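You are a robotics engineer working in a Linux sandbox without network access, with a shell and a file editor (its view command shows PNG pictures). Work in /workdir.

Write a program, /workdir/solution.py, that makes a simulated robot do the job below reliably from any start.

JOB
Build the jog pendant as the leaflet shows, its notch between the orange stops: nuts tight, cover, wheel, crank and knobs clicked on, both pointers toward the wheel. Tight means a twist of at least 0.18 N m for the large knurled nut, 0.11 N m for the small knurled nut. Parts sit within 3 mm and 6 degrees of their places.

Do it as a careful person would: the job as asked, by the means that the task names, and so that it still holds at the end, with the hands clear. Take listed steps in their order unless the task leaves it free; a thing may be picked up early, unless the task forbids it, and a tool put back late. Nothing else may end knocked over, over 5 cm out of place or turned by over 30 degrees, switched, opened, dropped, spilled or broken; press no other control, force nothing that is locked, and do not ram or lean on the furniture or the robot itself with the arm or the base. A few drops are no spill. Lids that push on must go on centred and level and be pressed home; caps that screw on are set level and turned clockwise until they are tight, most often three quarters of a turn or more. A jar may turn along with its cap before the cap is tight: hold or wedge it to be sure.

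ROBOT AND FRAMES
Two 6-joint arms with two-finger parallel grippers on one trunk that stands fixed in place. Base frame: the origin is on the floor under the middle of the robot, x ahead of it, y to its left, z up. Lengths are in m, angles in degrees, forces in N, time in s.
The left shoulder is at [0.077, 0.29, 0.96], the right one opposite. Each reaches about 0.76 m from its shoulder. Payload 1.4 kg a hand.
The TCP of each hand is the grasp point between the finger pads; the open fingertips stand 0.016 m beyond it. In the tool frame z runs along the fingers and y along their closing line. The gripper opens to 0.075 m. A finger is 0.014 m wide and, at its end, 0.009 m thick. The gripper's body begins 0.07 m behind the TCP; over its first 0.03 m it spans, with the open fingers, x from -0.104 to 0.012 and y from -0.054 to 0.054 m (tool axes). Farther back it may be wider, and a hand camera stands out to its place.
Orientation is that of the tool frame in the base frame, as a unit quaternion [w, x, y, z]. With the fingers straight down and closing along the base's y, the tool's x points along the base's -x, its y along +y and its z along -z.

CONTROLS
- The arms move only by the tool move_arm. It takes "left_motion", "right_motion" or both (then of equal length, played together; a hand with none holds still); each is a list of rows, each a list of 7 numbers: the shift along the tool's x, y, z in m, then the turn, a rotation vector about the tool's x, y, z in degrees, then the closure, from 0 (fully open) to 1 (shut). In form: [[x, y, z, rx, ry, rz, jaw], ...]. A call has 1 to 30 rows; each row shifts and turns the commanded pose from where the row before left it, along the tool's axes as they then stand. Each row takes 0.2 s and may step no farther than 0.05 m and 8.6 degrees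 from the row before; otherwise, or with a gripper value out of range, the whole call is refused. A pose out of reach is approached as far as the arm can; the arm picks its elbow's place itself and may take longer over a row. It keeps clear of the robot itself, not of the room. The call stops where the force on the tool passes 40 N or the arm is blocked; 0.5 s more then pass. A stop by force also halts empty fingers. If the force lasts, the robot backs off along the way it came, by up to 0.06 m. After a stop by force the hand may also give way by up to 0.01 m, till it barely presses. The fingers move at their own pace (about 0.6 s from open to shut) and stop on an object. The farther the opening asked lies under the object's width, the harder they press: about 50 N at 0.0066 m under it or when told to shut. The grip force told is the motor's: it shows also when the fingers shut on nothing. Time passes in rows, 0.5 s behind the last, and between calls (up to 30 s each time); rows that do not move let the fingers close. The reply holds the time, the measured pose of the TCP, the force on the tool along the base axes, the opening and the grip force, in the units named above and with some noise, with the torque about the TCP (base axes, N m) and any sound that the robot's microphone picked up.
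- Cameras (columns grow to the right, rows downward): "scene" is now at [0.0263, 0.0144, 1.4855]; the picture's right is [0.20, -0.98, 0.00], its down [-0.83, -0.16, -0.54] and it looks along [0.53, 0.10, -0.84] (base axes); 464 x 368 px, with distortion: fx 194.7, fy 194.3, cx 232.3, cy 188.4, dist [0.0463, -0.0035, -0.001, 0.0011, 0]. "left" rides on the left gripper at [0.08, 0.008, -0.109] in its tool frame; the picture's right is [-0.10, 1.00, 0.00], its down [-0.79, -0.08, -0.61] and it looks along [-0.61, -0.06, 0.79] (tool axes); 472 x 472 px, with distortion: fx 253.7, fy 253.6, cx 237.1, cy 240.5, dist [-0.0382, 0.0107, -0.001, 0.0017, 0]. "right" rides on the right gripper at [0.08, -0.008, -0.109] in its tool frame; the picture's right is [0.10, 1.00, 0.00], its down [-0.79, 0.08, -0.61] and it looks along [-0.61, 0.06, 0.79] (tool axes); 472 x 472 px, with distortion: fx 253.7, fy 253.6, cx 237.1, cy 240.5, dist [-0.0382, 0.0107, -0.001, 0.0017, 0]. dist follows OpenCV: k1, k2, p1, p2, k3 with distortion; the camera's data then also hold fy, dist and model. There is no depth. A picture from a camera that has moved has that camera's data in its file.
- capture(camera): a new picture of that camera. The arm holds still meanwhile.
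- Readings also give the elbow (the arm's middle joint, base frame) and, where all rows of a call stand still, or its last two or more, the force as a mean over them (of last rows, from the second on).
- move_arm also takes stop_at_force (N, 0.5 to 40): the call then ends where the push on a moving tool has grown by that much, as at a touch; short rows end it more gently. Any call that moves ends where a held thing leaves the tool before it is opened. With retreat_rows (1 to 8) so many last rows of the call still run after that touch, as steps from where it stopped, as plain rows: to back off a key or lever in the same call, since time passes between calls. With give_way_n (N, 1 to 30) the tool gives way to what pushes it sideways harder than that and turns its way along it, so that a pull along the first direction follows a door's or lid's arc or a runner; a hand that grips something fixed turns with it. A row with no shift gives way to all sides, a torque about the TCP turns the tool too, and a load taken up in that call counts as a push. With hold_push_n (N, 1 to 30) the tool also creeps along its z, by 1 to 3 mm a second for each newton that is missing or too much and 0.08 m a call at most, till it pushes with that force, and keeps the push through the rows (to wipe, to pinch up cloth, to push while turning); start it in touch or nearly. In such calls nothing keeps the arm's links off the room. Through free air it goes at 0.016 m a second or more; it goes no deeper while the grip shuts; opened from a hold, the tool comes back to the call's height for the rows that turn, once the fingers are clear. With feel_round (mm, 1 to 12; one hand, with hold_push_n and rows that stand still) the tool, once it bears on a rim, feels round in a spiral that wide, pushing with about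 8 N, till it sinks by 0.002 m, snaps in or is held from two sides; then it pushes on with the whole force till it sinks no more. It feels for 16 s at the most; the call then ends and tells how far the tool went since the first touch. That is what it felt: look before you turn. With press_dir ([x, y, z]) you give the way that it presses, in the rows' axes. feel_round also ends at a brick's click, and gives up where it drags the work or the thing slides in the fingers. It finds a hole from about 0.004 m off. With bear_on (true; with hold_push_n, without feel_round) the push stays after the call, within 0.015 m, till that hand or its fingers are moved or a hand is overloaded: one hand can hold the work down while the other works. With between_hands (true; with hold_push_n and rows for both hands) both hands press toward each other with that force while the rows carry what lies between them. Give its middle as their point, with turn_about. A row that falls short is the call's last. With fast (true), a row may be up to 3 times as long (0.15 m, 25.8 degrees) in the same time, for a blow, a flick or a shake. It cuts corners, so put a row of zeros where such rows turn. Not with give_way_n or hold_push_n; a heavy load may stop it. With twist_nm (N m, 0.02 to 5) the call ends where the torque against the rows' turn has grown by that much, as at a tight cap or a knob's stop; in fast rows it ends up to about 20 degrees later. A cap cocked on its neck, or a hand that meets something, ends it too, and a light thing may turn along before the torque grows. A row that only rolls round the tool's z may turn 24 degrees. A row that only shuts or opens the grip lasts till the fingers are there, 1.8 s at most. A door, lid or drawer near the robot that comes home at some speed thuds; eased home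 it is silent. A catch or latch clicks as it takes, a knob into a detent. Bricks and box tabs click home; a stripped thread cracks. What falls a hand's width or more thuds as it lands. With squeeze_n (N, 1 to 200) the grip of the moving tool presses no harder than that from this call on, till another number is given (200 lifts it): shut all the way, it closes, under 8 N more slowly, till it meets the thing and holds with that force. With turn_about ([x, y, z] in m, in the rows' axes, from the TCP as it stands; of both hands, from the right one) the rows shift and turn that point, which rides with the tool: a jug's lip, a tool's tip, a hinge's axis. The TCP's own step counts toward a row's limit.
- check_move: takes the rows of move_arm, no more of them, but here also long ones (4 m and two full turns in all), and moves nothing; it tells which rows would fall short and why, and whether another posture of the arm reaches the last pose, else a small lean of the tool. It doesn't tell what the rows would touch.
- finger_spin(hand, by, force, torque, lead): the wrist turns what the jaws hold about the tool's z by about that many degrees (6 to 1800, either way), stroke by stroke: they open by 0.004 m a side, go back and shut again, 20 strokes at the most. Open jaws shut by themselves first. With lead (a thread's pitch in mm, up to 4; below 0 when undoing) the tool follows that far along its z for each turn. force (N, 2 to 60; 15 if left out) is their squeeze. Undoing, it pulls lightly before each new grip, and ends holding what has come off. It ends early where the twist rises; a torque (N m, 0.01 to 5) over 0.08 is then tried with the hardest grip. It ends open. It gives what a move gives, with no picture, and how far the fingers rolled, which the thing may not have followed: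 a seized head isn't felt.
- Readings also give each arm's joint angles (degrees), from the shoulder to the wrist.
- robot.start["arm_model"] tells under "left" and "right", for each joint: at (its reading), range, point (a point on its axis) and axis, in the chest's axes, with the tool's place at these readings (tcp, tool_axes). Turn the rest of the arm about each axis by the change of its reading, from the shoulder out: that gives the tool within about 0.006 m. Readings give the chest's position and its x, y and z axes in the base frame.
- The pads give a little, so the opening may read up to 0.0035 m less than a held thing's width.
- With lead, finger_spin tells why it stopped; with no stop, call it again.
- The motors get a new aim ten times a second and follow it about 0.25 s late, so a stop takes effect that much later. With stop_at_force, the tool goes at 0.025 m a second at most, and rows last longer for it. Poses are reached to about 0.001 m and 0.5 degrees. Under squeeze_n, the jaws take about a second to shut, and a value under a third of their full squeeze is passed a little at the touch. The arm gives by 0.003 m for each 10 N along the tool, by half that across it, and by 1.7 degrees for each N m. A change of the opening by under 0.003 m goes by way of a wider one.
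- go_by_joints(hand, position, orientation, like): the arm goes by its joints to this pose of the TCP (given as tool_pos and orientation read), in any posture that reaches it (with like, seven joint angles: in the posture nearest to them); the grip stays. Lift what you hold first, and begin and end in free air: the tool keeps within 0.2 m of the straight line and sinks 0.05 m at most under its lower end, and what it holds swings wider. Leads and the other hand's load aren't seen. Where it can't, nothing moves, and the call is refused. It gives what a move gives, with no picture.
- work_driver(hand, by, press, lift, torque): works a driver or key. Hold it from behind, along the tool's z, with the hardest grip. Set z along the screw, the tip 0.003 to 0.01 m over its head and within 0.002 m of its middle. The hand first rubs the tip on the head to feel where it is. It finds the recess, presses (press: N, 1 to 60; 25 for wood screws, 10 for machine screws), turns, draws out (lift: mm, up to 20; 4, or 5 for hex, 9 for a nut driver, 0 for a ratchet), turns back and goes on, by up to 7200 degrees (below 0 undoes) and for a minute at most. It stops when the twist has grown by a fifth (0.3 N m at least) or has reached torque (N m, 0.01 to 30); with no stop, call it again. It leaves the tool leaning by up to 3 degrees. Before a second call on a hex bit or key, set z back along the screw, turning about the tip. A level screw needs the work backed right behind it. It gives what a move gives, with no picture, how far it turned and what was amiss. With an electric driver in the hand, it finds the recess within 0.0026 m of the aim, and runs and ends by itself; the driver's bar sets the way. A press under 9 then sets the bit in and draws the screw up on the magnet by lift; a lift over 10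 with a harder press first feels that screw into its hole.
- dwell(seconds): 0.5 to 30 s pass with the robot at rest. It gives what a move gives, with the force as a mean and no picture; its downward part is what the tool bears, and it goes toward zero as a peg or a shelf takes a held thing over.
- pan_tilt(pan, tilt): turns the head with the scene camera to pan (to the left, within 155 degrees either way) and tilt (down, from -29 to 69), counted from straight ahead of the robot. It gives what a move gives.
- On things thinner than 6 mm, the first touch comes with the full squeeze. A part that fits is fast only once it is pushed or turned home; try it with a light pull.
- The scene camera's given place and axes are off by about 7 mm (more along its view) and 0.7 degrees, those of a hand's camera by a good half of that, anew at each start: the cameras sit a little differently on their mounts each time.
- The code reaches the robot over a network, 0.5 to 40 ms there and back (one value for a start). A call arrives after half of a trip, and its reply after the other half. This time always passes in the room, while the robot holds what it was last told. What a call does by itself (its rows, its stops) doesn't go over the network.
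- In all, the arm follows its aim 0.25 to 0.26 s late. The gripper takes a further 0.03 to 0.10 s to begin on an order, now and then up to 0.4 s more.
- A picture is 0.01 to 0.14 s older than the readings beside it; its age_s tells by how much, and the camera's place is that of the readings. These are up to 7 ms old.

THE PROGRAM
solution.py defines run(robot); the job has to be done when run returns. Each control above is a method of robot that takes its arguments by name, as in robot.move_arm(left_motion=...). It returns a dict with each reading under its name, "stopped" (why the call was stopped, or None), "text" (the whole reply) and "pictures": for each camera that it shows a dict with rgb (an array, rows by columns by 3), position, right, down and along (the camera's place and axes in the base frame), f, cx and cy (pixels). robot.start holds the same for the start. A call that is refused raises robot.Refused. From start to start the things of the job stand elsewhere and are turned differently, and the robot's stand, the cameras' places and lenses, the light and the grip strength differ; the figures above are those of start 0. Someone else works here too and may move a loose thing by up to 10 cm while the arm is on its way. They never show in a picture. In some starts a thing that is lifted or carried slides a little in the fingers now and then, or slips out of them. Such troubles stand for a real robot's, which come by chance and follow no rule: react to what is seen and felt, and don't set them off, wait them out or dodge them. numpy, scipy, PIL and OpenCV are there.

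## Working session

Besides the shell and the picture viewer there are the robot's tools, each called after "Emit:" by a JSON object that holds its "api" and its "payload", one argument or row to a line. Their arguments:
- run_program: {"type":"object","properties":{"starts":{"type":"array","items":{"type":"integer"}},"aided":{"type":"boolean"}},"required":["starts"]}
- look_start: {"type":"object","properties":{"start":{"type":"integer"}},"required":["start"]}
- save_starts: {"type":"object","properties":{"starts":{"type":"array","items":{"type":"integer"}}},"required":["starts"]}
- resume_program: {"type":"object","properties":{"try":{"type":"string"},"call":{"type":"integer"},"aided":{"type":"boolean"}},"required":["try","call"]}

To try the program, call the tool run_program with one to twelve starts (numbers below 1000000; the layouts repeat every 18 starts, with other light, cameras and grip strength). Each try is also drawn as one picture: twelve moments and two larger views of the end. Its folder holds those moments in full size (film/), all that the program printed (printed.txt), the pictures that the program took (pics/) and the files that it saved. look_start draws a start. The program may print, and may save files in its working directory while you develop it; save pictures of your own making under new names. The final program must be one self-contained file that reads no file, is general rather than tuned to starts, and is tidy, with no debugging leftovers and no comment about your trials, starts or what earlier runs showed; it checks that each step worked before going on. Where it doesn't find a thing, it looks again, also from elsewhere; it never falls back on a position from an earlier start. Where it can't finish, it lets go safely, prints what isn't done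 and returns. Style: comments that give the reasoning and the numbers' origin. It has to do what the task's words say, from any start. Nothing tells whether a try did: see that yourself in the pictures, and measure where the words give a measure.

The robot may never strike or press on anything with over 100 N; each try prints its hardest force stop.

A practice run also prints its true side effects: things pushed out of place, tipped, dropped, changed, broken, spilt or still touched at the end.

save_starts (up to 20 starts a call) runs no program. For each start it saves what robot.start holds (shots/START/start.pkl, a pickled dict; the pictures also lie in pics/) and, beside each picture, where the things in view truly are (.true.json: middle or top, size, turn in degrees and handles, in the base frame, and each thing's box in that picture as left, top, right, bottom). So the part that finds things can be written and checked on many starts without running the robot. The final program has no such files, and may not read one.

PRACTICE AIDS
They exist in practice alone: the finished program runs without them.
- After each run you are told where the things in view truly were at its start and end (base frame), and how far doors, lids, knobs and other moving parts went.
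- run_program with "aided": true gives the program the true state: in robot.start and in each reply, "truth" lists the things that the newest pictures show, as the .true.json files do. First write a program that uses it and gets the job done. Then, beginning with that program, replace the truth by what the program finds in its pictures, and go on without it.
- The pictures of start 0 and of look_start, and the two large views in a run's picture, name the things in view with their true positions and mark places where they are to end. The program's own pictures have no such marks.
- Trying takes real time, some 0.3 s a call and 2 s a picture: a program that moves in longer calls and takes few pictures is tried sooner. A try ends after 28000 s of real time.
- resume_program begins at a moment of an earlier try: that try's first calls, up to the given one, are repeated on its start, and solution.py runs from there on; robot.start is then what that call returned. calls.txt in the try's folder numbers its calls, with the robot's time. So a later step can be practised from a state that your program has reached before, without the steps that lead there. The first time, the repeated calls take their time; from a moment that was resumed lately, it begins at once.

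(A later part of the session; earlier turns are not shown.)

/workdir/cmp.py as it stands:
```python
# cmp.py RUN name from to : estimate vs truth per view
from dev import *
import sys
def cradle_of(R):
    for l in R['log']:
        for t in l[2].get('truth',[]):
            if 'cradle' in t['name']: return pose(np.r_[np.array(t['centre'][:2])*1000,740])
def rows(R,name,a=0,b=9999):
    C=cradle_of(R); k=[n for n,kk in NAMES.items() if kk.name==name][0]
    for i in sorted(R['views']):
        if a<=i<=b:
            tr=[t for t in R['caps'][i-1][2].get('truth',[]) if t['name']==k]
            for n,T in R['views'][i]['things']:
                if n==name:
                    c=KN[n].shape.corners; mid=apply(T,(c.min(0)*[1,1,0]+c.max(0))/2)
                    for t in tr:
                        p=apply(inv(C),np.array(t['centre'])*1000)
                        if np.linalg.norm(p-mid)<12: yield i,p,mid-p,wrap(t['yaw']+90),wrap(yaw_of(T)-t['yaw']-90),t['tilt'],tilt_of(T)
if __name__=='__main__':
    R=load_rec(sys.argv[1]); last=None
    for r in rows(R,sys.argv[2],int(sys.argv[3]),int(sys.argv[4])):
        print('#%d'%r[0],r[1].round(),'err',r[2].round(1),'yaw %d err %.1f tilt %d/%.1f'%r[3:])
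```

```bash
cd /workdir; sed -n 420,818p src/h_job.py
```

```text
                    (inside or hops % 3 == 0) and (chance < 0.9 or seat.entry < 6):
                # On a chamfer, a harder push that leans toward the seat slides it in. On a low rim, a part that is
                # nearer to the camera than it seems looks as if it were home, so the push leans that way as well.
                # The loose switches and encoder would tip under such a push on what goes over them.
                self.press(arm, 10, 2 * unit(miss[:2] + doubt.aim()[:2] + 0.6 * unit(sight[:2])))
                before, miss = miss, measure()
                if miss[2] > before[2] + 1.2:
                    chance, stand = doubt.landed(-miss[:3], seat.ledges)
                dbg("shoved", seat.name, miss, arm.push(), "home", chance)
            if clicked() if seat.clicks else chance > 0.75:
                return turn
            if presses > 3:
                break
            ledge = min([top for top in seat.ledges if top > stand - 2.5], default=seat.entry)
            ledge = max(top for top in seat.ledges if top < ledge + 5)
            pops = self.link.pops
            arm.creep(Z * (ledge + 8 - height))
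            if self.link.pops > pops:       # it was fast after all, and has taken another part up with it
                arm.creep(-Z * (ledge + 8 - height))
                return turn
            height = ledge + 8
        raise Trouble(f"the {seat.name} does not go into its place")

    def two_views(self, arm, target):
        """A picture from where the hand is, and one from well round to the side."""
        first = self.look(arm)
        turn = wrap(yaw_of(arm.tool() @ pose(yaw=180)) - arm.bearing(target))
        return [first] + self.look_at(arm, target, 185, [turn - 70 if turn > 0 else turn + 70], above=12)

    def measure_seated(self, views, thing, place):
        """The thing's pose as the views show it near its place, as a miss, and how well they show it."""
        if not views:
            raise Trouble(f"the {thing.kind.name} cannot be looked at")
        self.follow_assembly(views[-1])
        thing.T = place
        quality = self.refit(views[::-1], thing, spread(2, 2, 3, 4, 4, 4), 4).quality
        thing.T = trued(views, thing, self.bodies(thing))
        dbg("seated", thing.kind.name, quality, gap(thing.T, place), thing.T[:3, 3], [v.anchored for v in views], view=views[-1])
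        return gap(thing.T, place), quality

    def confirm(self, seat, arm, turn):
        """Let go, and see from two sides whether the part sits in its place; in doubt, from two more."""
        thing = self.release(arm)
        arm.creep(Z * 15)
        place = self.place_of(seat) @ pose(yaw=turn)
        for least in (0.44, 0.38):      # a part that is seated scores 0.48 or more, one that is tipped about 0.3
            views = self.two_views(arm, place[:3, 3] + thing.kind.middle) if least > 0.4 else \
                self.look_at(arm, thing.middle, 200, (-20, 25))
            miss, quality = self.measure_seated(views, thing, self.place_of(seat) @ pose(yaw=turn))
            if seat.screws and quality > least and miss[2] < -1.8:      # its thread only takes from one side
                thing.kind = UPSIDE_DOWN[seat.kind]
                raise Trouble(f"the {seat.name} is upside down")
            level = np.linalg.norm(miss[3:5]) < (12 if seat.screws else 7) and abs(miss[5]) < 5
            if seat.clicks or quality > least and level and np.linalg.norm(miss[:2]) < 2 and miss[2] < 2.8:
                thing.T = pose(self.place_of(seat)[:3, 3] + 0.7 * miss[:3] * (1, 1, 0), yaw=yaw_of(thing.T))
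                thing.fixed, self.seated[seat.name] = True, thing
                return
        raise Trouble(f"the {seat.name} does not sit in its place")

    def neighbours(self, thing):
        """The loose parts that lie on the thing, and those that lie within a finger's room of it."""
        riders, beside = [], []
        for other in self.things:
            if other is not thing and other.kind.grips and not other.fixed:
                skin = apply(other.T, other.kind.skin)
                gaps = [thing.kind.shape.distance(apply(inv(thing.T), skin - Z * drop)).min() for drop in (0, 3, 6, 10)]
                if min(gaps) < 0 and other.middle[2] > max(thing.middle[2], other.kind.middle[2]) + 1.5:
                    riders.append(other)
                elif gaps[0] < 25:
                    beside.append(other)
        return riders, beside

    def shift(self, thing, errand):
        dbg("relay", thing.kind.name, errand.arm.side, errand.cost, errand.goal[:3, 3], yaw_of(errand.goal), "lean", 180 - tilt_of(errand.grasp), "tilt", tilt_of(errand.goal))
        self.pick(thing, errand)
        self.put_down(errand)

    def clear_away(self, things):
        """Take one of the things to a free place; tells whether that changed anything."""
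        for thing in things:
            if not self.inspect(thing, self.nearer_arm(thing.middle)):
                return True
            planner = Planner(self, thing)
            errand = planner.aside(self.arms[0]) or planner.aside(self.arms[1])
            if errand:
                self.shift(thing, errand)
                return True
        return False

    def lose(self, thing):
        self.things.remove(thing)
        self.last_seen[thing.kind.part] = thing.middle

    def roll_over(self, thing):
        """Roll a toppled part toward upright, or else lay it where that can be done; tells whether either could be."""
        kind, planner = thing.kind, Planner(self, thing)
        if kind.turn == 180 and thing.T[:3, 0] @ self.facing < 0:       # a nut's two faces look alike
            thing.T = thing.T @ pose(yaw=180)
        task = planner.free_places(self.arms[0]), 30, 60, True, kind.roll
        errand = planner.best(*task)
        dbg("roll", kind.name, errand and errand.cost)
        if errand is None or errand.cost > 16:
            detour = planner.swivel(self.arms[0], *task)
            errand = detour if detour and (errand is None or detour.cost + 2 < errand.cost) else errand
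        if errand:
            self.shift(thing, errand)
            self.facing = (errand.goal @ kind.stance)[:3, 2]
            # The hand keeps clear of it as if it stood; how it has really come to rest is left to the pictures.
            thing.kind, thing.T = kind.part, pose(errand.goal[:3, 3] * (1, 1, 0))
            self.park(errand.arm)
            self.lose(thing)
        return errand is not None

    def mount(self, seat):
        """Fit one part. Where no grasp suits both ends of its way, it is first laid down somewhere handier."""
        for relays in range(6):
            thing = self.fetch(seat.kind)
            riders, beside = self.neighbours(thing)
            if self.clear_away(riders):
                continue
            if riders and self.mishaps < 3:     # in the end it is lifted all the same, and what lies on it slides off
                raise Trouble(f"the {riders[0].kind.name} lies on the {seat.kind.name}")
            if thing.kind.roll:
                if self.roll_over(thing) or self.clear_away(beside):
                    return
                break
            planner, place = Planner(self, thing), self.place_of(seat)
            task = [(0, place @ pose(yaw=yaw)) for yaw in range(0, 360, seat.kind.turn or 15)], seat.entry + 12, seat.stiffness
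            errand = planner.best(*task)
            dbg("direct", errand and errand.cost)
            if errand is None or errand.cost > seat.patience + 6 * relays:
                plan = planner.swivel if seat.kind is CRANK else planner.detour     # it can't be stood up on its thin pin
                detour = plan(self.nearer_arm(place[:3, 3]), *task)
                if detour and (errand is None or detour.cost + 2 < errand.cost):
                    self.shift(thing, detour)
                    continue
            if errand:
                dbg("errand", seat.name, errand.arm.side, errand.cost, "yaw", yaw_of(thing.T @ errand.grasp @ pose(yaw=180)), "lean", 180 - tilt_of(errand.grasp), "open", errand.opening)
                self.pick(thing, errand)
                self.confirm(seat, errand.arm, self.insert(seat, errand))
                return
            if not self.clear_away(beside):
                break
        raise Trouble(f"no arm can take the {seat.kind.name} to its place")

    # --- The nuts

    THREAD = 3.0        # a nut slides down to this far above its end, and the pitch is 1 mm
    STROKE = 40.0       # each way; farther round, a finger would meet the neighbouring nut
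    LOOSE = 14.0        # the fingers open by this for the swing back, in which the hand strays by up to 5 mm

    def wrench(self, seat, foot):
        """The arm that best turns a nut there, and its grip for each yaw from the middle of its strokes."""
        options, free = [], 32 if seat.kind is LARGE_NUT else 8       # the small nuts are each other's neighbours
        for arm, lean, middle in itertools.product(self.arms, (15, 22, 30), range(-free, free + 1, 8)):
            grip = functools.partial(nut_grip, foot, middle, lean)
            joints = [arm.solve(grip(self.STROKE * k / 2)) for k in range(-2, 3)]
            if all(q is not None for q in joints):
                cost = abs(middle) / free + (lean - 15) / 5 + max(0, 55 - min(q[2] for q in joints)) / 4
                options.append((cost + self.misgivings(arm, grip(self.STROKE)) / 2, arm, grip))
        if not options:
            raise Trouble("no arm can turn the nut")
        dbg("wrench", min(options, key=lambda option: option[0])[0], min(options, key=lambda option: option[0])[2].args)
        return min(options, key=lambda option: option[0])[1:]

    @contextlib.contextmanager
    def gripping(self, arm, nut, squeeze):
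        """Hold the nut for a stroke. What the hand felt only counts if the nut was still in the fingers at its end."""
        width = 2 * nut.kind.radius
        arm.jaws(0, squeeze_n=squeeze)
        if abs(arm.opening() - width) > 3:
            raise Trouble(f"the fingers did not get the {nut.kind.name}")
        yield
        if abs(arm.opening() - width) > 3:
            raise Trouble(f"the fingers have slipped off the {nut.kind.name}")
        arm.jaws(width + self.LOOSE, squeeze_n=200)

    def pull(self, arm, grip, yaw, full):
        """Pull the held nut on till the wrist reads the full twist; returns the last yaw and the highest reading.

        That much twist would wrench the cover off, so the hand bears down with 10 N meanwhile. It stiffens
        by 0.06 N m a degree at the thread's end, hence the small steps.
        """
        most, pressed = 0.0, -Z * 20
        arm.follow([shifted(grip(yaw), pressed)], 2.5)
        while yaw > -5 and most < full and not self.sprung():
            step = 3 if arm.twist() < 0.25 else 2
            arm.trace([shifted(grip(yaw - step * share / 3), pressed) for share in (1, 2, 3)])
            yaw, most = yaw - step, max(most, arm.twist())
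            dbg("  pull", yaw, arm.twist(), vec(*arm.read("contact_force")), arm.opening(), quiet=True)
        arm.follow([shifted(grip(yaw + 3), pressed), grip(yaw + 3)], 4)
        return yaw + 3, most

    def tighten(self, seat):
        """Run the nut down its thread by strokes of the wrist, and pull it tight."""
        nut, foot = self.seated[seat.name], self.place_of(seat)[:3, 3] - Z * self.THREAD
        (arm, free_grip), yaw, trim = self.wrench(seat, foot), self.STROKE, np.zeros(3)
        progress = self.nuts.setdefault(seat.name, Progress(seat.kind))

        def grip(yaw):
            return shifted(free_grip(yaw), trim)

        def measure(rise=0.0):
            self.look(arm)
            return gap(shifted(free_grip(yaw), Z * rise), arm.tool())

        def line_up(start, within, rise=0.0):
            """Swing the open hand back to the start of a stroke, and centre it on the nut."""
            nonlocal yaw, trim
            if abs(yaw - start) > 1:
                arm.trace([grip(yaw + share * (start - yaw)) for share in (0.1, 0.3, 0.55, 0.78, 0.93, 1)], fast=True)
            yaw = start
            for _ in range(3):
                miss = measure(rise)[:3]
                dbg("  nut miss", miss, trim, arm.push())
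                trim = np.clip(trim + 0.3 * miss, -4, 5)
                if np.linalg.norm(miss) < within:
                    break
                arm.follow([shifted(grip(yaw), share * miss) for share in (0.7, 0)], 2.5)

        self.open_to(arm, 2 * nut.kind.radius + self.LOOSE)
        self.travel(arm, shifted(grip(yaw), Z * 25))
        self.descend(arm, measure, 25, 15)
        arm.creep(-Z * 15)
        for _ in range(36):
            nut.T = shifted(self.place_of(seat), -Z * min(self.THREAD, progress.turned / 400))
            if progress.tight:
                break
            if progress.snug:
                line_up(25, 2.2, rise=1.5)      # so that the fingertips do not rub on what is under it
                with self.gripping(arm, nut, progress.squeeze):
                    yaw, most = self.pull(arm, grip, yaw, progress.full)
                progress.note_pull(most)
                dbg("pulled", yaw, most, tr(self, "nut"))
            else:
                # The last part is turned with a firmer grip, and slowly: the arm runs on for 0.3 s after a stop.
                last = progress.turned > 1000
                yaws = np.linspace(30, -30, 31) if last else np.linspace(self.STROKE, -self.STROKE, 11)
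                line_up(yaws[0], 3 if last else 4.5)
                with self.gripping(arm, nut, 27 if last else 15):
                    stopped = "torque" in str(arm.trace([grip(each) for each in yaws[1:]], twist_nm=Progress.SNUG))
                    angle = gap(grip(yaw), arm.aimed())[5]
                    dbg("stroke", angle, "twist", arm.twist(), vec(*arm.read("contact_force")), arm.opening(), stopped, tr(self, "nut"))
                progress.turned, progress.snug, yaw = progress.turned + angle, stopped, yaw - angle
            if self.sprung():
                raise Trouble("a part has sprung off")
        else:
            raise Trouble(f"the {seat.name} does not get tight")
        arm.creep(Z * 22)
        down = shifted(self.place_of(seat), -Z * self.THREAD)
        miss, quality = self.measure_seated(self.two_views(arm, foot), nut, down)
        nut.T = down
        if quality > 0.25 and miss[2] > 2:
            del self.nuts[seat.name]
            raise Trouble(f"the {seat.name} is not down")
        self.tight.add(seat.name)

    # --- Checking and mending

    def amiss(self, seats):
        """Look the pendant over from three sides; returns those of the seats whose parts do not show in their places."""
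        views, faulty = self.look_at(self.nearer_arm(Z), Z * 50, 215, (-45, 0, 45)), []
        for seat in seats:
            thing, place = self.seated[seat.name], shifted(self.place_of(seat), -Z * self.THREAD * (seat.name in self.tight))
            if seat.kind.turn < 360:
                place = pose(place[:3, 3], yaw=yaw_of(thing.T))
            miss, quality = self.measure_seated(views, thing, place)
            if quality < 0.36 or np.linalg.norm(miss[:2]) > 3 or abs(miss[2]) > 4 or abs(miss[5]) > 6:
                faulty.append(seat)
            else:
                thing.T = pose(place[:3, 3] + 0.7 * miss[:3] * (1, 1, 0), yaw=yaw_of(thing.T))
        return faulty

    def unseat(self, seats):
        for seat in seats:
            self.seated.pop(seat.name).fixed = False

    def visit(self, thing, grasps, width, opening):
        """Bring a hand to the easiest of these poses in the frame of a part of the pendant; returns the arm."""
        planner = Planner(self, thing)
        efforts = [(planner.effort(arm, thing.T @ grasp, width, (2,), 40), arm, thing.T @ grasp)
                   for grasp in grasps for arm in self.arms]
        efforts = [(effort[0], arm, tool) for effort, arm, tool in efforts if effort]
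        if not efforts:
            raise Trouble(f"no arm can get at the {thing.kind.name}")
        arm, tool = min(efforts, key=lambda effort: effort[0])[1:]
        self.open_to(arm, opening)
        self.travel(arm, shifted(tool, Z * 30))
        self.descend(arm, lambda: self.look(arm) and gap(tool, arm.tool()), 30, 22)
        arm.creep(-Z * 22)
        return arm

    def sprung(self):
        """Whether fewer parts are clicked on than have been."""
        return self.link.snaps - self.link.pops < sum(seat.clicks for seat in SEATS if seat.name in self.seated)

    def mend(self):
        """A part has sprung off. Fit it anew if it has left its place; else press all clicked parts on again."""
        tops = [seat for seat in SEATS if seat.clicks and seat.name in self.seated and seat.kind is not COVER]
        self.unseat(self.amiss(tops) if tops else [])
        cover = self.seated["cover"]
        targets = [(self.seated[seat.name], [0], [0]) for seat in tops if seat.name in self.seated]
        for thing, xs, ys in targets + [(cover, xs, (-22, 0, 22)) for xs in ((10, -27), (-27, -64))]:
            if self.sprung():
                arm = self.visit(thing, [hand_pose(spot, yaw, lean) @ pose(-Z * TIP) for lean in (0, 15)
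                                         for spot in grid(xs, ys, [thing.kind.height + 1]) for yaw in range(-90, 91, 45)], 0, 0)
                arm.creep(-Z * 25)
                arm.creep(Z * 35)
        if self.sprung():
            for x in (-30, 30) if not tops else ():      # gripping cover and shell at once squares them for the next try
                arm = self.visit(cover, [hand_pose((x, 0, -6), 0, lean) @ pose(-Z * TIP) for lean in (0, 15, 30)], 58, 70)
                arm.jaws(0, squeeze_n=20)
                arm.jaws(70, squeeze_n=200)
            raise Trouble("a part has sprung off and does not click on again")

    # --- The whole

    def let_go(self):
        """After a mishap: set down what a hand still holds, and note what it has lost."""
        for arm in self.arms:
            thing = arm.held
            with contextlib.suppress(Trouble):      # where it can't go straight up, it travels from where it is
                if arm.push() > 6:
                    self.ease_off(arm)
                if thing and arm.grips():
                    arm.creep(Z * 25)
            if thing and arm.grips():
                planner = Planner(self, thing)
                errand = planner.onward(arm, planner.free_places(self.arms[0])) or planner.onward(arm, planner.free_places(arm))
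                if errand:
                    self.put_down(errand)
                    continue
            if thing:
                thing.T, arm.held = arm.tool() @ arm.hold, None
                self.lose(thing)
            arm.jaws(max(arm.span, min(arm.opening() + 8, FULL_OPENING)), squeeze_n=200)

    def attempt(self, step, *arguments):
        """Do the step, starting it afresh after each mishap."""
        for self.mishaps in range(10):
            try:
                if self.mishaps:
                    self.let_go()
                return step(*arguments)
            except Trouble as trouble:
                dbg("TROUBLE", trouble)
                last_trouble = trouble
                if self.last_goal:
                    self.shunned.append((*self.last_goal, 8 if isinstance(trouble, Bump) else 2))
        raise last_trouble

    def undone(self):
        return [seat for seat in SEATS if seat.name not in (self.tight if seat.screws else self.seated)]

    def advance(self):
        """Do what is due next."""
        if self.sprung():
            return self.mend()
        if self.mishaps and [seat.kind for seat in self.undone()[:1]] == [COVER]:       # what is under it may be in its way
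            self.unseat(self.amiss(SEATS[2:6]))
        for seat in self.undone()[:1]:
            (self.tighten if seat.name in self.seated else self.mount)(seat)
            checkpoint(self, seat.name + (" tight" if seat.name in self.tight else " on"))
            dbg("DONE", seat.name, self.link.snaps, self.link.pops, tr(self, "nut", "cover", "knob", "wheel", "crank"))

    def build(self):
        """Go through the leaflet's steps; returns the seats whose parts look wrong in the end."""
        if self.room is None:
            self.attempt(self.find_cradle)
            self.attempt(self.survey)
        for _ in range(3 * len(SEATS)):
            if self.undone() or self.sprung():
                self.attempt(self.advance)
        return self.attempt(self.amiss, [seat for seat in SEATS if seat.name in self.seated and seat.clicks])

    def leave(self):
        """Set down what is held and take the hands away, as far as that can be done."""
        with contextlib.suppress(Trouble):
            self.attempt(self.let_go)
        for arm in self.arms:
            with contextlib.suppress(Trouble):
                self.attempt(self.park, arm)


def run(robot):
    job, faulty = Job(robot), []
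    BENCH[:] = [job]  # dbg
    try:
        faulty = job.build()
    except Trouble as trouble:
        print(f"Stopped, because {trouble}.")
    finally:
        job.leave()
    if job.undone():
        print("Not done: " + ", ".join(seat.name for seat in job.undone()) + ".")
    if faulty:
        print("Fitted, but not seen in the right place: " + ", ".join(seat.name for seat in faulty) + ".")
    if not job.undone() and not faulty:
        print("The pendant is built.")
```

```bash
cd /workdir; cat q41.py q42.py rd.py show.py; ls runs
```

```text
# nut's true angle after each pull
from cmp import *
for run in sys.argv[1:]:
    R=load_rec(run); C=cradle_of(R); tot={}; last={}; out={0:[],1:[],2:[]}; most=0; pulling=False
    for i,(n,k,r) in enumerate(R['log']):
        for t in r.get('truth',[]):
            p=np.array(t['centre'])*1000-C[:3,3]
            if 47<p[2]<60 and abs(p[1])<6 and 'nut' in t['name']:
                j=int(np.argmin(abs(p[0]-np.array([-44,-10,46]))))
                if j in tot: tot[j]+=wrap(last[j]-t['yaw'])
                last[j]=t['yaw']
        if n!='move_arm': continue
        s='left' if 'left_motion' in k else 'right'; x=np.array(r[s+'_tool_pos'])*1000-C[:3,3]; j=int(np.argmin(abs(x[0]-np.array([-44,-10,46]))))
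        if k.get('squeeze_n')==15 and j not in tot and j in last: tot[j]=0
        if k.get('twist_nm') and r['stopped'] and j in tot: out[j].append('S%d'%tot[j])
        if 'pop' in str(r.get('heard')) and j in tot: out[j].append('POP')
        if k.get('squeeze_n') in(30,50): pulling,most,cnt=True,0,0
        if pulling: most=max(most,r[s+'_wrist_torque'][2]); cnt+=1
        if pulling and k.get('squeeze_n')==200: pulling=False; out[j].append('%d(%.2f/%d)'%(tot.get(j,0),most,cnt-4))
    print(run,' | '.join(' '.join(out[j]) for j in out))
# calls with the truth of the assembly
from cmp import *
def dump(run,a,b,only=None):
    R=load_rec(run); C=cradle_of(R); print('==',run)
    for i in range(a,b):
        n,k,r=R['log'][i]
        if n!='move_arm': continue
        s='left' if 'left_motion' in k else 'right'; m=np.array(k[s+'_motion'])
        tt=['%s%s %d/%d'%(t['name'].split()[-1][:3],(np.array(t['centre'])*1000-C[:3,3]).round().astype(int),wrap(t['yaw']+90),t['tilt']) for t in r.get('truth',[]) if ('shell' in t['name'] or 'cover' in t['name'] or (only and only in t['name'] and t['centre'][2]>.77))]
        print(i,s[0],len(m),(m[:,:3].sum(0)*1000).round().astype(int),m[:,3:6].sum(0).round().astype(int),*[y for x,y in k.items() if 'motion' not in x],'F',r[s+'_contact_force'],'T',r[s+'_wrist_torque'],round(r[s+'_opening']*1000,1),*tt,r.get('heard') or '',(r['stopped'] or '')[:20])
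if __name__=='__main__': dump(sys.argv[1],int(sys.argv[2]),int(sys.argv[3]),sys.argv[4] if len(sys.argv)>4 else None)
from dev import *
import sys
run=sorted(r.split('/')[-1] for r in glob.glob(f'/workdir/runs/{sys.argv[1]}'))[-1]
R=load_rec(run); a,b=int(sys.argv[2]),int(sys.argv[3]); n0=R.get('n0',0)
for i,l in enumerate(R['log']):
    if a<=i+n0<=b and l[0]!='capture' and i:
        r=l[2]; h='right' if 'right_motion' in l[1] or l[1].get('hand')=='right' else 'left'; rows=np.array(l[1].get(h+'_motion',[[0]*7]))
        o={k:(np.round(v,2).tolist() if not isinstance(v,(str,bool)) else v) for k,v in l[1].items() if 'motion' not in k}
        print(i+n0,r['time_s'],l[0][:6],len(rows),(rows[:,:3].sum(0)*1000).round(1),rows[:,3:6].sum(0).round(0),o,'pos',np.round(np.array(r[h+'_tool_pos'])*1000,1),'F',r[h+'_contact_force'],'T',r[h+'_wrist_torque'],'op',r[h+'_opening'],r['stopped'] or '')
from dev import *
import sys
# show.py run mode ids..   mode: f full, c crop x3 near fingers, m medium; append n = no edges
run,mode=sys.argv[1:3]; ids=[int(x) for x in sys.argv[3:]]
run=sorted(_r.split('/')[-1] for _r in glob.glob(f'/workdir/runs/{run}'))[-1]
o=dict(f=dict(cols=3),s=dict(cols=4,scale=.75),c=dict(cols=3,crop=(155,130,320,290),scale=3),m=dict(cols=2,crop=(95,40,380,300),scale=2.4),t=dict(cols=4,crop=(175,150,300,275),scale=3))[mode[0]]
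show(run,ids,edges='n' not in mode,**o)
029_start1
029_start12
029_start15
029_start3
029_start4
029_start8
030_start22
030_start23
030_start24
030_start31
030_start32
030_start35
031_start27
031_start29
031_start30
031_start31
032_start27
032_start30
032_start31
033_start0
033_start10
033_start11
033_start16
033_start2
033_start9
034_start1
034_start11
034_start12
034_start3
034_start7
034_start8
```

```bash
cd /workdir; python3 q41.py $(ls runs | grep -E '^(029|030|033|034)'); awk '$1>=760 && $1<=1130' runs/034_start8/log.txt | grep -v -E 'refit|offset|descend|hold ' | cut -c1-200 | head -70
```

```text
029_start1 S1073 S1074 | POP S1077 S1078 | S1108 POP S1106 POP
029_start12 S1074 S1080 | S1073 S1079 | S1099 POP S1100 S1103 POP S1103 POP S1103 POP S1110 POP S1107 S1107
029_start15 S1080 S1080 | S1073 S1080 | 
029_start3 S1076 S1077 | S1071 S1079 | S1092 S1103 S1109 POP
029_start4 S1072 S1075 | S1073 S1074 | S1094 S1094
029_start8  |  | 
030_start22 S1074 S1080 | S1072 S1081 | S1090 S1098 POP POP POP POP POP
030_start23 S1080 S1084 POP | S1809 POP | S1093 S1097 POP POP POP
030_start24 S1074 S1075 S1078 | S1073 S1079 | S1090 S1091 POP POP POP
030_start31 S1074 S1075 | S1071 S1073 | S1094 S1095 POP POP POP
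030_start32 S1074 S1074 | S1074 S1080 S1080 | S1091 S1092 POP POP POP
030_start35 S1071 S1074 | S1073 S1075 | S1094 S1095 POP
033_start0 S1073 S1074 POP | S1080 S1080 | S1086 S1091 1091(0.47/1)
033_start10 S1068 S1079 POP | S1073 S1074 | S1083 S1085 1128(0.46/21) POP POP POP
033_start11  |  | 
033_start16 S1075 S1075 | S1075 S1080 | S1085 S1088 1099(0.47/5)
033_start2 S1073 S1078 POP S1078 | S1074 S1074 | S1085 S1090 1104(0.65/8)
033_start9 S1080 POP S1080 | S1071 S1075 | S1084 S1086 1100(0.46/7)
034_start1 S1076 POP 1082(0.30/10) POP 1083(0.35/10) | S1074 1079(0.35/3) 1079(0.36/3) | S1086 1101(0.39/12) 1103(0.57/2) POP 1105(0.47/3)
034_start11 S1080 POP 1080(0.26/2) 1080(0.39/3) | S1074 POP 1081(0.32/7) 1080(0.46/6) | S1086 1102(0.46/13) 1104(0.45/12) 1106(0.42/13)
034_start12 S1080 1080(0.37/10) 1080(0.34/10) | S1072 1079(0.35/10) 1079(0.40/8) | S1087 1103(0.50/8) 1106(0.54/8) 1107(0.54/9)
034_start3 S1072 POP 1082(0.24/9) S1081 1081(0.38/9) 1081(0.36/9) | S1074 1080(0.31/11) 1080(0.34/3) | S1086 1102(0.46/13) 1103(0.59/2) 1104(0.58/2)
034_start7 S1080 POP 1080(0.30/11) POP 1082(0.19/3) S1082 POP 1082(0.29/4) 1082(0.35/5) | S1080 1079(0.30/12) POP 1080(0.38/4) S1080 S1080 1080(0.35/4) 1080(0.34/4) 1080(0.39/4) POP 1081(0.32/4) S1081 1081(0.36/3) POP 1081(0.29/4) 1079(0.26/11) 1080(0.30/11) | S1090 1097(0.35/11) S1098 1099(0.43/12) 1100(0.51/1) 1102(0.47/12)
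034_start8  |  | 
 763 1225s look right off=[1.5 -0.4 0.2 -0.4 -0.4 -0.2] q=0.52 n=1075
 763 1225s look  #279
 763 1225s landed near nut 2 [1.9 -1.2 -5.2 -0.0 0.3 -0.4] 5.60 aim [0.2 -0.1] home 0.00 stand 5.04
 768 1233s look right off=[1.3 -0.1 -0.2 -0.7 -0.3 -0.2] q=0.51 n=1049
 768 1233s look  #280
 768 1233s landed near nut 3 [0.3 -0.5 -0.6 0.2 0.4 -0.4] 4.50 aim [0.1 -0.0] home 0.97 stand 0.44
 772 1239s look right off=[1.1 -0.1 -2.2 -0.6 -0.5 -0.4] q=0.48 n=1109
 772 1239s look  #281
 775 1245s look right off=[0.2 -0.3 -0.3 -0.3 0.4 0.2] q=0.50 n=1461
 775 1245s look  #282
 775 1245s seated small nut 0.44 [-0.1 0.0 1.8 5.6 -2.4 0.0] [-43.7 -0.3 50.3] [True, True] #282
 777 1247s look right off=[-0.9 0.4 -0.8 -0.4 0.6 0.3] q=0.54 n=1452
 777 1247s look  #283
 781 1253s look right off=[0.8 -1.9 -1.6 -0.5 0.1 -0.3] q=0.49 n=1327
 781 1253s look  #284
 781 1253s seated small nut 0.62 [0.0 1.3 2.0 12.1 -2.8 -0.0] [-43.9 1.0 50.5] [True, True] #284
 781 1253s TROUBLE the near nut does not sit in its place
 787 1267s look left off=[1.2 1.3 0.5 0.0 0.1 0.1] q=0.65 n=1273
 787 1267s look  #285
 789 1270s look left off=[0.3 -1.1 0.5 -0.1 -0.2 0.0] q=0.64 n=1109
 789 1270s look  #286
 789 1270s inspect small nut 0.71 [0.8 -1.6 -0.8 -16.4 -5.1 -1.9] tilt 9.17 [-43.6 -0.2 53.4] #286
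 789 1270s direct 1.92
 789 1270s errand near nut left 1.92 yaw -31.10 lean 0.00 open 31.30
 792 1279s look left off=[0.4 1.7 0.9 -0.1 0.1 0.0] q=0.58 n=1297
 792 1279s look  #287
 794 1280s look left off=[-0.2 -0.3 0.6 0.1 0.0 -0.2] q=0.57 n=1266
 794 1280s look  #288
 796 1283s look left off=[-0.1 -0.5 1.0 0.2 0.0 -0.2] q=0.59 n=1246
 796 1283s look  #289
 798 1285s look left off=[0.1 -0.6 1.3 0.2 0.0 -0.1] q=0.59 n=1259
 798 1285s look  #290
 800 1287s look left off=[-0.3 0.1 0.7 0.1 0.1 -0.1] q=0.59 n=1153
 800 1287s look  #291
 802 1288s look left off=[-0.3 -0.5 1.0 -0.2 -0.1 -0.2] q=0.59 n=1135
 802 1288s look  #292
 804 1291s look left off=[0.0 -0.0 0.7 -0.1 0.1 -0.1] q=0.59 n=1212
 804 1291s look  #293
 804 1291s down [0.7 -0.5 0.3 2.4 1.3 0.1] tips 51.30 0.70
 805 1292s grip 21.90 22.30
 806 1292s look left off=[-0.5 0.2 0.6 -0.0 0.2 -0.1] q=0.60 n=1203
 806 1292s look  #294
 808 1294s look left off=[0.1 -0.3 -1.1 -0.4 -0.3 -0.0] q=0.56 n=1105
 808 1294s look  #295
 812 1300s look left off=[-0.0 0.0 0.0 -0.0 0.0 0.0] q=0.31 n=838
 812 1300s look  #296
 814 1302s look left off=[-0.0 0.0 0.0 -0.0 -0.0 -0.0] q=0.32 n=839
 814 1302s look  #297
 816 1304s look left off=[-0.0 0.0 0.0 -0.0 0.0 -0.0] q=0.31 n=843
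 816 1304s look  #298
 818 1306s look left off=[-0.0 0.0 0.0 0.0 0.0 -0.0] q=0.34 n=837
 818 1306s look  #299
 820 1307s look left off=[-0.0 0.0 0.0 -0.0 0.0 -0.0] q=0.35 n=848
 820 1307s look  #300
 822 1309s look left off=[-0.0 0.0 0.0 -0.0 -0.0 0.0] q=0.34 n=846
 822 1309s look  #301
 825 1314s look left off=[-0.0 0.0 0.0 -0.0 0.0 -0.0] q=0.34 n=846
 825 1314s look  #302
 827 1315s look left off=[-0.0 0.0 0.0 -0.0 -0.0 -0.0] q=0.37 n=842
 827 1315s look  #303
 827 1315s landed near nut 1 [-7.3 4.7 -4.3 0.9 1.6 -0.1] 14.30 aim [-0.0 0.0] home 0.02 stand 4.27
 832 1323s look left off=[-0.0 0.0 0.0 -0.0 0.0 0.0] q=0.35 n=851
 832 1323s look  #304
 832 1323s landed near nut 2 [-8.2 4.9 -4.1 0.9 1.8 0.0] 14.00 aim [-0.0 0.0] home 0.03 stand 3.98
 837 1330s look left off=[-0.0 0.0 0.0 -0.0 -0.0 0.0] q=0.32 n=838
 837 1330s look  #305
 837 1330s landed near nut 3 [-7.4 5.2 -3.4 1.1 1.7 -0.2] 13.20 aim [-0.0 0.0] home 0.07 stand 3.11
 842 1338s look left off=[-0.0 0.0 0.0 -0.0 -0.0 0.0] q=0.34 n=823
 842 1338s look  #306
 842 1338s landed near nut 4 [-4.8 5.0 -4.0 0.7 1.2 -0.1] 12.90 aim [-0.1 0.0] home 0.06 stand 3.62
```

```bash
cd /workdir; cat src/e_arm.py
```

```text
# ---------------------------------------------------------------------------
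# The arms.
# ---------------------------------------------------------------------------

DOWN = np.diag([-1.0, 1.0, -1.0])     # fingers straight down, closing along the base's y
FULL_OPENING = 75.0
TIP = 17.3      # the fingertips touch 1.3 mm beyond the 16 mm of their outline


class Trouble(Exception):
    """A step cannot be done the way it was tried."""


class Bump(Trouble):
    """The arm met something in what was taken for free air."""


def hand_pose(p, yaw=0.0, lean=0.0):
    """A tool pose with the fingers down, turned by yaw, their tips leaning away from the camera."""
    return pose(p, rot(Z * yaw) @ rot(-Y * lean) @ DOWN)


def finger_shape(side):
    """One finger (inner face at y = 0) in the tool's frame, with the edges of its outline."""
    def mirrored(*points):
        return [(x, side * y, z) for x, y, z in points]
    s = Shape()
    inner = mirrored((5.4, 0.1, 16), (-5.4, 0.1, 16), (-16.95, 0, 3), (-42.3, 1.7, -25))
    outer = mirrored((5.4, 0.1, 16), (5.4, 2.85, 16), (5.7, 7.55, -11.3), (5.85, 21.5, -45))
    for chain in (inner, outer):
        for a, b in zip(chain, chain[1:]):
            s.line(a, b)
    s.solid(inner[:3] + outer[1:3] + mirrored((-5.4, 2.85, 16), (5.7, 0, -11.3), (-30, 0.5, -11.3), (-30, 7.5, -11.3)))
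    s.solid(mirrored(*[(x, y, z) for z, back, thick in ((-11.3, -30, 7.55), (-70, -83, 32))
                       for x in (5.9, back) for y in (0.5, thick)]))
    return s


FINGERS = {side: finger_shape(side) for side in (-1, 1)}
PALM = Shape()
PALM.box(-104, 13, -75, 75, -140, -58, edges=False)


def fingers_at(opening):
    return [(FINGERS[side], pose(Y * side * opening / 2)) for side in FINGERS]


@functools.lru_cache(maxsize=None)
def finger_points(opening):
    """Points on the fingers, close together near the tips."""
    points = []
    # To the touch a finger is bulkier than it looks: a stack of blocks, each given by its end, back and thickness.
    for end, back, thick in ((TIP, -7, 9), (5, -34, 11), (-11, -62, 20), (-40, -90, 30)):
        xs, ys = (np.linspace(a, b, int((b - a) / (5.5 - end / 7) + 1.5)) for a, b in ((back, 7), (0, thick)))
        for (x, y), side in itertools.product(itertools.product(xs, ys), (-1, 1)):
            rim = x in xs[[0, -1]] and y in ys[[0, -1]]
            points += [(x, side * (opening / 2 + y), end - up) for up in ((0, 4, 8) if rim else (0,))]
    return np.array(points)


WRIST = vec(-45, 0, -166)     # where the last two joints' axes meet, by the arm's model
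BODY = np.vstack([grid(np.linspace(-104, 12, 11), np.linspace(-54, 54, 10), [-70]),
                  grid((-104, -60), (-65, 0, 65), (-100, -130))])
# What has to stay off the walls besides the fingers: the gripper's body, the camera and the wrist.
BULK = np.vstack([BODY, grid((35, 60, 80, 100), (-35, 0, 35), (-100, -135)),
                  [WRIST + (x, y, z) for x, y in ((60, 0), (-60, 0), (0, 60), (0, -60)) for z in (0, -75)]])
# What may meet things on the bench besides the fingers. The camera's housing is not told, so it is taken large.
UNDERSIDE = np.vstack([BODY, grid(np.linspace(20, 108, 9), np.linspace(-40, 40, 8), [-93]),
                       grid([108], np.linspace(-40, 40, 8), (-105, -117, -129, -141))])


def hand_points(opening):
    return np.vstack([UNDERSIDE, finger_points(round(opening))])


class Link:
    """The robot, with its newest readings."""

    def __init__(self, robot):
        self.robot, self.state = robot, dict(robot.start)
        self.snaps = self.pops = 0      # how often a part was heard to click on, and to spring off

    def call(self, name, **arguments):
        try:
            reply = getattr(self.robot, name)(**arguments)
        except self.robot.Refused as refusal:
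            raise Trouble(f"{name} was refused: {refusal}") from None
        self.state.update(reply)
        heard = str(reply.get("heard"))
        self.snaps, self.pops = self.snaps + heard.count("snap"), self.pops + heard.count("pop")
        return reply


def told_camera(picture):
    return pose(1000 * vec(*picture["position"]),
                Rotation.from_matrix(np.array([picture[k] for k in ("right", "down", "along")]).T).as_matrix())


class Arm:
    """One arm, commanded in true poses of the cradle's frame.

    The readings are off by several degrees, which is modelled as an offset for each joint and a shift
    of the arm's foot. Both are fitted to pictures that show the cradle.
    """

    JOINTS = [0, 1, 3, 4, 5, 6]       # the third of the seven readings is a dummy
    # The first joint and the foot also take up the error in the first guess of the cradle's pose.
    ERROR_SPREAD = vec(5, 1, 1, 4, 4, 5, 40, 40, 30)
    PLAY = vec(0.15, 0.1, 0.12, 0.3, 0.3, 0.3, 0.5, 0.5, 0.5)     # what no such model explains

    def __init__(self, link, side):
        self.link, self.side = link, side
        model, chest = link.state["arm_model"][side], 1000 * vec(*link.state["chest position"])
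        self.zero, self.range = (np.array(model[k], float)[self.JOINTS] for k in ("at", "range"))
        self.pivots = 1000 * np.array(model["point"])[self.JOINTS] + chest
        self.axes = unit(np.array(model["axis"], float)[self.JOINTS])
        self.home = pose(1000 * vec(*model["tcp"]) + chest,
                         Rotation.from_matrix(np.array(model["tool_axes"]).T).as_matrix())
        self.mount = inv(self.home) @ told_camera(link.state["pictures"][side])
        self.base = pose()            # the robot's frame in the cradle's
        self.drift = pose()           # what the newest picture adds to the model, good near where it was taken
        self.forget()
        self.command = self.joints()  # the joint angles of the pose last asked for, from which rows count
        self.span = FULL_OPENING      # the opening last asked for
        self.held, self.hold = None, None     # the thing in the fingers, and its pose in the tool's frame
        self.width = None             # the width it was gripped at; None once it has slipped out
        self.bend = 25.0              # the least bend of the elbow

    def forget(self):
        """Know nothing of the errors."""
        self.errors, self.doubt, self.sightings = np.zeros(9), np.diag(self.ERROR_SPREAD ** 2), []

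    def read(self, name):
        return self.link.state[f"{self.side}_{name}"]

    def joints(self):
        return np.array(self.read("joint angles"), float)[self.JOINTS]

    def opening(self):
        return 1000 * self.read("opening")

    @property
    def shoulder(self):
        return apply(self.base, self.pivots[0] + self.errors[6:])

    def bearing(self, point):
        """The yaw of the line from the shoulder to the point."""
        return np.degrees(np.arctan2(*(point - self.shoulder)[1::-1]))

    def chain(self, q):
        """The tool's pose at these joint angles, with the joints' axes and pivots, in the robot's frame."""
        T, axes, pivots = np.eye(4), [], []
        for axis, pivot, angle in zip(self.axes, self.pivots, q - self.zero):
            axes.append(T[:3, :3] @ axis)
            pivots.append(T[:3, :3] @ pivot + T[:3, 3])
            R = rot(axis * angle)
            T = T @ pose(pivot - R @ pivot, R)
        return T @ self.home, np.array(axes), np.array(pivots)

    def model(self, q):
        """The modelled tool pose, and how each error would move what rides with it at the cradle's origin."""
        T, axes, pivots = self.chain(q + self.errors[:6])
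        foot = self.base @ pose(self.errors[6:])
        axes, pivots = axes @ foot[:3, :3].T, apply(foot, pivots)
        return foot @ T, np.block([[np.radians(cross(pivots, axes)).T, foot[:3, :3]], [axes.T, np.zeros((3, 3))]])

    def tool(self):
        return self.drift @ self.model(self.joints())[0]

    def solve(self, T, margin=3.0, leeway=0.0, bend=0.0):
        """The joint readings that put the tool truly at T (but for leeway in its roll), or None if out of reach."""
        low, high = self.range[:, 0] + margin, self.range[:, 1] - margin
        # A nearly straight elbow sags and answers badly; one bent by 150 degrees brings the hand against the body.
        low[2], high[2] = max(bend, self.bend + 2 * margin), 143 - margin
        goal, weights = inv(self.drift @ self.base @ pose(self.errors[6:])) @ T, vec(1, 1, 1, 5, 5, 5)
        out = goal[:3, 3] - 150 * goal[:3, 2] - self.pivots[0]
        q, last = vec(self.axes[0, 2] * np.degrees(np.arctan2(out[1], out[0])), 45, 70, 50, 90, 0), np.inf
        for k in range(30):
            now, axes, pivots = self.chain(q + self.errors[:6])
            miss = gap(goal, now) * weights
            size = np.linalg.norm(miss)
            if size < 0.02:
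                roll = wrap(q[5])
                q[5] = np.clip(roll, low[5], high[5])
                return q if abs(roll - q[5]) <= leeway else None
            if k > 8 and size > 0.9 * last:
                break
            J = np.vstack([np.radians(cross(axes, now[:3, 3] - pivots)).T, axes.T]) * weights[:, None]
            step, last = np.linalg.solve(J.T @ J + 0.01 * np.eye(6), J.T @ miss), size
            q = q + step * min(1.0, 45 / np.abs(step).max())
            q[:5] = np.clip(q[:5], low[:5], high[:5])
        return None

    def uncertainty(self):
        """The covariance of the pose in which the cradle will appear to the camera."""
        J = self.model(self.joints())[1]
        return J @ (self.doubt + np.diag((2 * self.PLAY) ** 2)) @ J.T

    def learn(self, cradle, information):
        """Refit the errors with one more sighting: the cradle's pose in the tool's frame."""
        self.sightings.append((self.joints(), cradle, np.linalg.inv(information / 4 + spread(*[50] * 6))))
        for _ in range(3):
            H = np.diag(1 / self.ERROR_SPREAD ** 2)
            g = -H @ self.errors
            for q, seen, covariance in self.sightings:
                T, J = self.model(q)
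                miss, W = gap(pose(), T @ seen), np.linalg.inv(covariance + J * self.PLAY ** 2 @ J.T)
                if len(self.sightings) > 4:
                    W /= 1 + miss @ W @ miss / 30
                H, g = H + J.T @ W @ J, g + J.T @ W @ miss
            self.errors = self.errors + np.linalg.solve(H, g)
        self.doubt = np.linalg.inv(H)

    def view(self):
        picture = self.link.call("capture", camera=self.side)["pictures"][self.side]
        parts = fingers_at(self.opening()) + [(PALM, pose())]
        return View(picture, self.tool() @ self.mount, [(shape, inv(self.mount) @ T) for shape, T in parts])

    def measure_mount(self):
        """Correct the camera's place on the gripper, which is told to only 4 mm, by the fingers' outlines."""
        information = spread(6, 6, 6, 0.25, 0.25, 0.25)
        for span in (FULL_OPENING, 45, 20):
            self.jaws(span)
            view, tool, fingers = self.view(), self.tool(), fingers_at(span)
            nearer = unit(view.eye - tool[:3, 3])
            starts = best_matches([view], fingers, [shifted(tool, nearer * d) for d in range(-18, 19, 3)], 14,
                                  gripper=False, axes=view.cam)
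            fit = max((fit_edges([view], fingers, T, information, reach=6, mean=tool, gripper=False) for T in starts[:4]),
                      key=lambda fit: fit.support)
            if fit.support > 0.5:
                self.mount, information = inv(fit.T) @ view.cam, information + fit.information / 4
            dbg("mount", self.side, self.mount[:3, 3], fit.support, quiet=True)
        self.jaws(FULL_OPENING)

    def row(self, step=None):
        step = pose() if step is None else step
        return [float(v) for v in (*step[:3, 3] / 1000, *rotvec(step[:3, :3]), 1 - self.span / FULL_OPENING)]

    def send(self, rows, **options):
        """Play the rows; returns why the arm stopped early, or None."""
        for k in range(0, len(rows), 30):
            reply = self.link.call("move_arm", **{f"{self.side}_motion": rows[k:k + 30]}, **options)
            if reply["stopped"]:
                self.command = self.joints()
                self.width = None if "left the tool" in reply["stopped"] else self.width
                if "force" in reply["stopped"] and self.command[2] < 42:
                    # The straighter the arm, the more its joints' friction passes for a force on the tool.
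                    self.bend = np.clip(self.command[2] + 3, self.bend, 38)
                return reply["stopped"]
            if "out of reach" in reply["text"]:
                self.settle()
                return "out of reach"
            if "leant on" in reply["text"] and not options:
                return "it leant on something"
        return None

    def settle(self):
        """Command the pose that is read, so that it is known again what the rows count from."""
        with contextlib.suppress(Trouble):      # if that is refused, the last command stands
            joints = self.joints()
            self.link.call("go_by_joints", hand=self.side, position=list(self.read("tool_pos")),
                           orientation=list(self.read("orientation")), like=list(self.read("joint angles")))
            self.command = joints

    def rows_between(self, start, target, pace):
        """Rows from one set of joint angles to another: straight, turning the way the joints allow, easing in and out."""
        turns = [self.chain(start + t * (target - start))[0] for t in np.linspace(0, 1, 7)]
        a, b = turns[0][:3, 3], turns[-1][:3, 3]
        turn = 6 * max(np.linalg.norm(gap(u, v)[3:]) for u, v in zip(turns, turns[1:]))
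        count = int(max(np.linalg.norm(b - a) / pace, turn / min(8.0, pace / 2.5)) - 0.2) + 1
        speeds = np.ones(count) if pace < 4 else np.r_[0.3, 0.7, np.ones(count - 1), 0.6, 0.3, 0.1]
        path = []
        for t in np.r_[0, np.cumsum(speeds) / speeds.sum()]:
            T, p = self.chain(start + t * (target - start))[0], a + t * (b - a)
            # The fingers stand 45 mm off the wrist's axis, so a turn on the spot can take the wrist out of reach.
            straight, by_joints = ((point - self.pivots[0]) * (1, 1, 0) for point in (p, T[:3, 3]))
            excess = max(0.0, np.linalg.norm(straight) - np.linalg.norm(by_joints)) * (turn > 10)
            path.append(pose(p - excess * unit(straight), T[:3, :3]))
        return [self.row(inv(u) @ v) for u, v in zip(path, path[1:])]

    def within_reach(self, goal, most=120, bend=0.0):
        """The pose, drawn toward the middle of the arm's reach as far as needed, with its joint angles."""
        inward = (self.shoulder - goal[:3, 3]) * (1, 1, 0)
        inward = unit(inward) * np.sign(np.linalg.norm(inward) - 350)
        for pull in np.arange(0, np.sqrt(most), 0.7) ** 2:
            q = self.solve(shifted(goal, inward * pull), 0.5, 8, bend)
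            if q is not None:
                return shifted(goal, inward * pull), q
        raise Trouble(f"the {self.side} arm cannot reach {np.round(goal[:3, 3])}")

    def aimed(self):
        """Where the tool would come to rest in free air under the present command."""
        return self.drift @ self.model(self.command)[0]

    def follow(self, poses, pace, **options):
        """Play rows through the true poses."""
        rows = []
        for goal in poses:
            target = self.within_reach(goal, 12)[1]
            rows += self.rows_between(self.command, target, pace)
            self.command = target
        stopped = self.send(rows, **options)
        if stopped:
            raise (Trouble if "left the tool" in stopped else Bump)(f"the {self.side} arm was stopped: {stopped}")

    def trace(self, poses, **options):
        """Rows through the true poses without easing; returns why the arm stopped early, or None."""
        rows = []
        for goal in poses:
            target = self.within_reach(goal, 12)[1]
            a, b = self.chain(self.command)[0], self.chain(target)[0]
            step = gap(b, a)
            count = int(np.linalg.norm(step[3:]) / (25 if options.get("fast") else 8.55)) + 1
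            path = [nudged(a, step * k / count) for k in range(count + 1)]
            rows += [self.row(inv(u) @ v) for u, v in zip(path, path[1:])]
            self.command = target
        return self.send(rows, **options)

    def move(self, goal, pace=35.0):
        """Move through free air. Friction leaves the arm a millimetre or two off; more than that is mended."""
        for _ in range(3):
            self.follow([goal], pace)
            off = np.linalg.norm(gap(self.tool(), self.aimed())[:3])
            self.command = self.command + (0.3 if off < 6 else 1.0) * (self.joints() - self.command)
            if off < 6:
                return

    def creep(self, *steps, about=None, pace=2.5):
        """Shift (and turn) the command slowly, step by step: only then does the arm keep to within a millimetre of it."""
        poses, about = [self.aimed()], pose() if about is None else about
        for step in steps:
            poses.append(nudged(poses[-1] @ about, np.r_[step, np.zeros(6 - len(step))]) @ inv(about))
        self.follow(poses[1:], pace)

    def push(self):
        """The force with which the hand bears down, good to 1.5 N."""
        return self.read("contact_force")[2]

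    def twist(self):
        """The torque with which the wrist turns clockwise; friction alone accounts for up to 0.1 N m."""
        return self.read("wrist_torque")[2]

    def grips(self):
        return self.span == 0 and self.width is not None and self.opening() > self.width / 2 - 1.5

    def jaws(self, span, **options):
        self.span = float(np.clip(span, 0, FULL_OPENING))
        return self.send([self.row()], **options)
```

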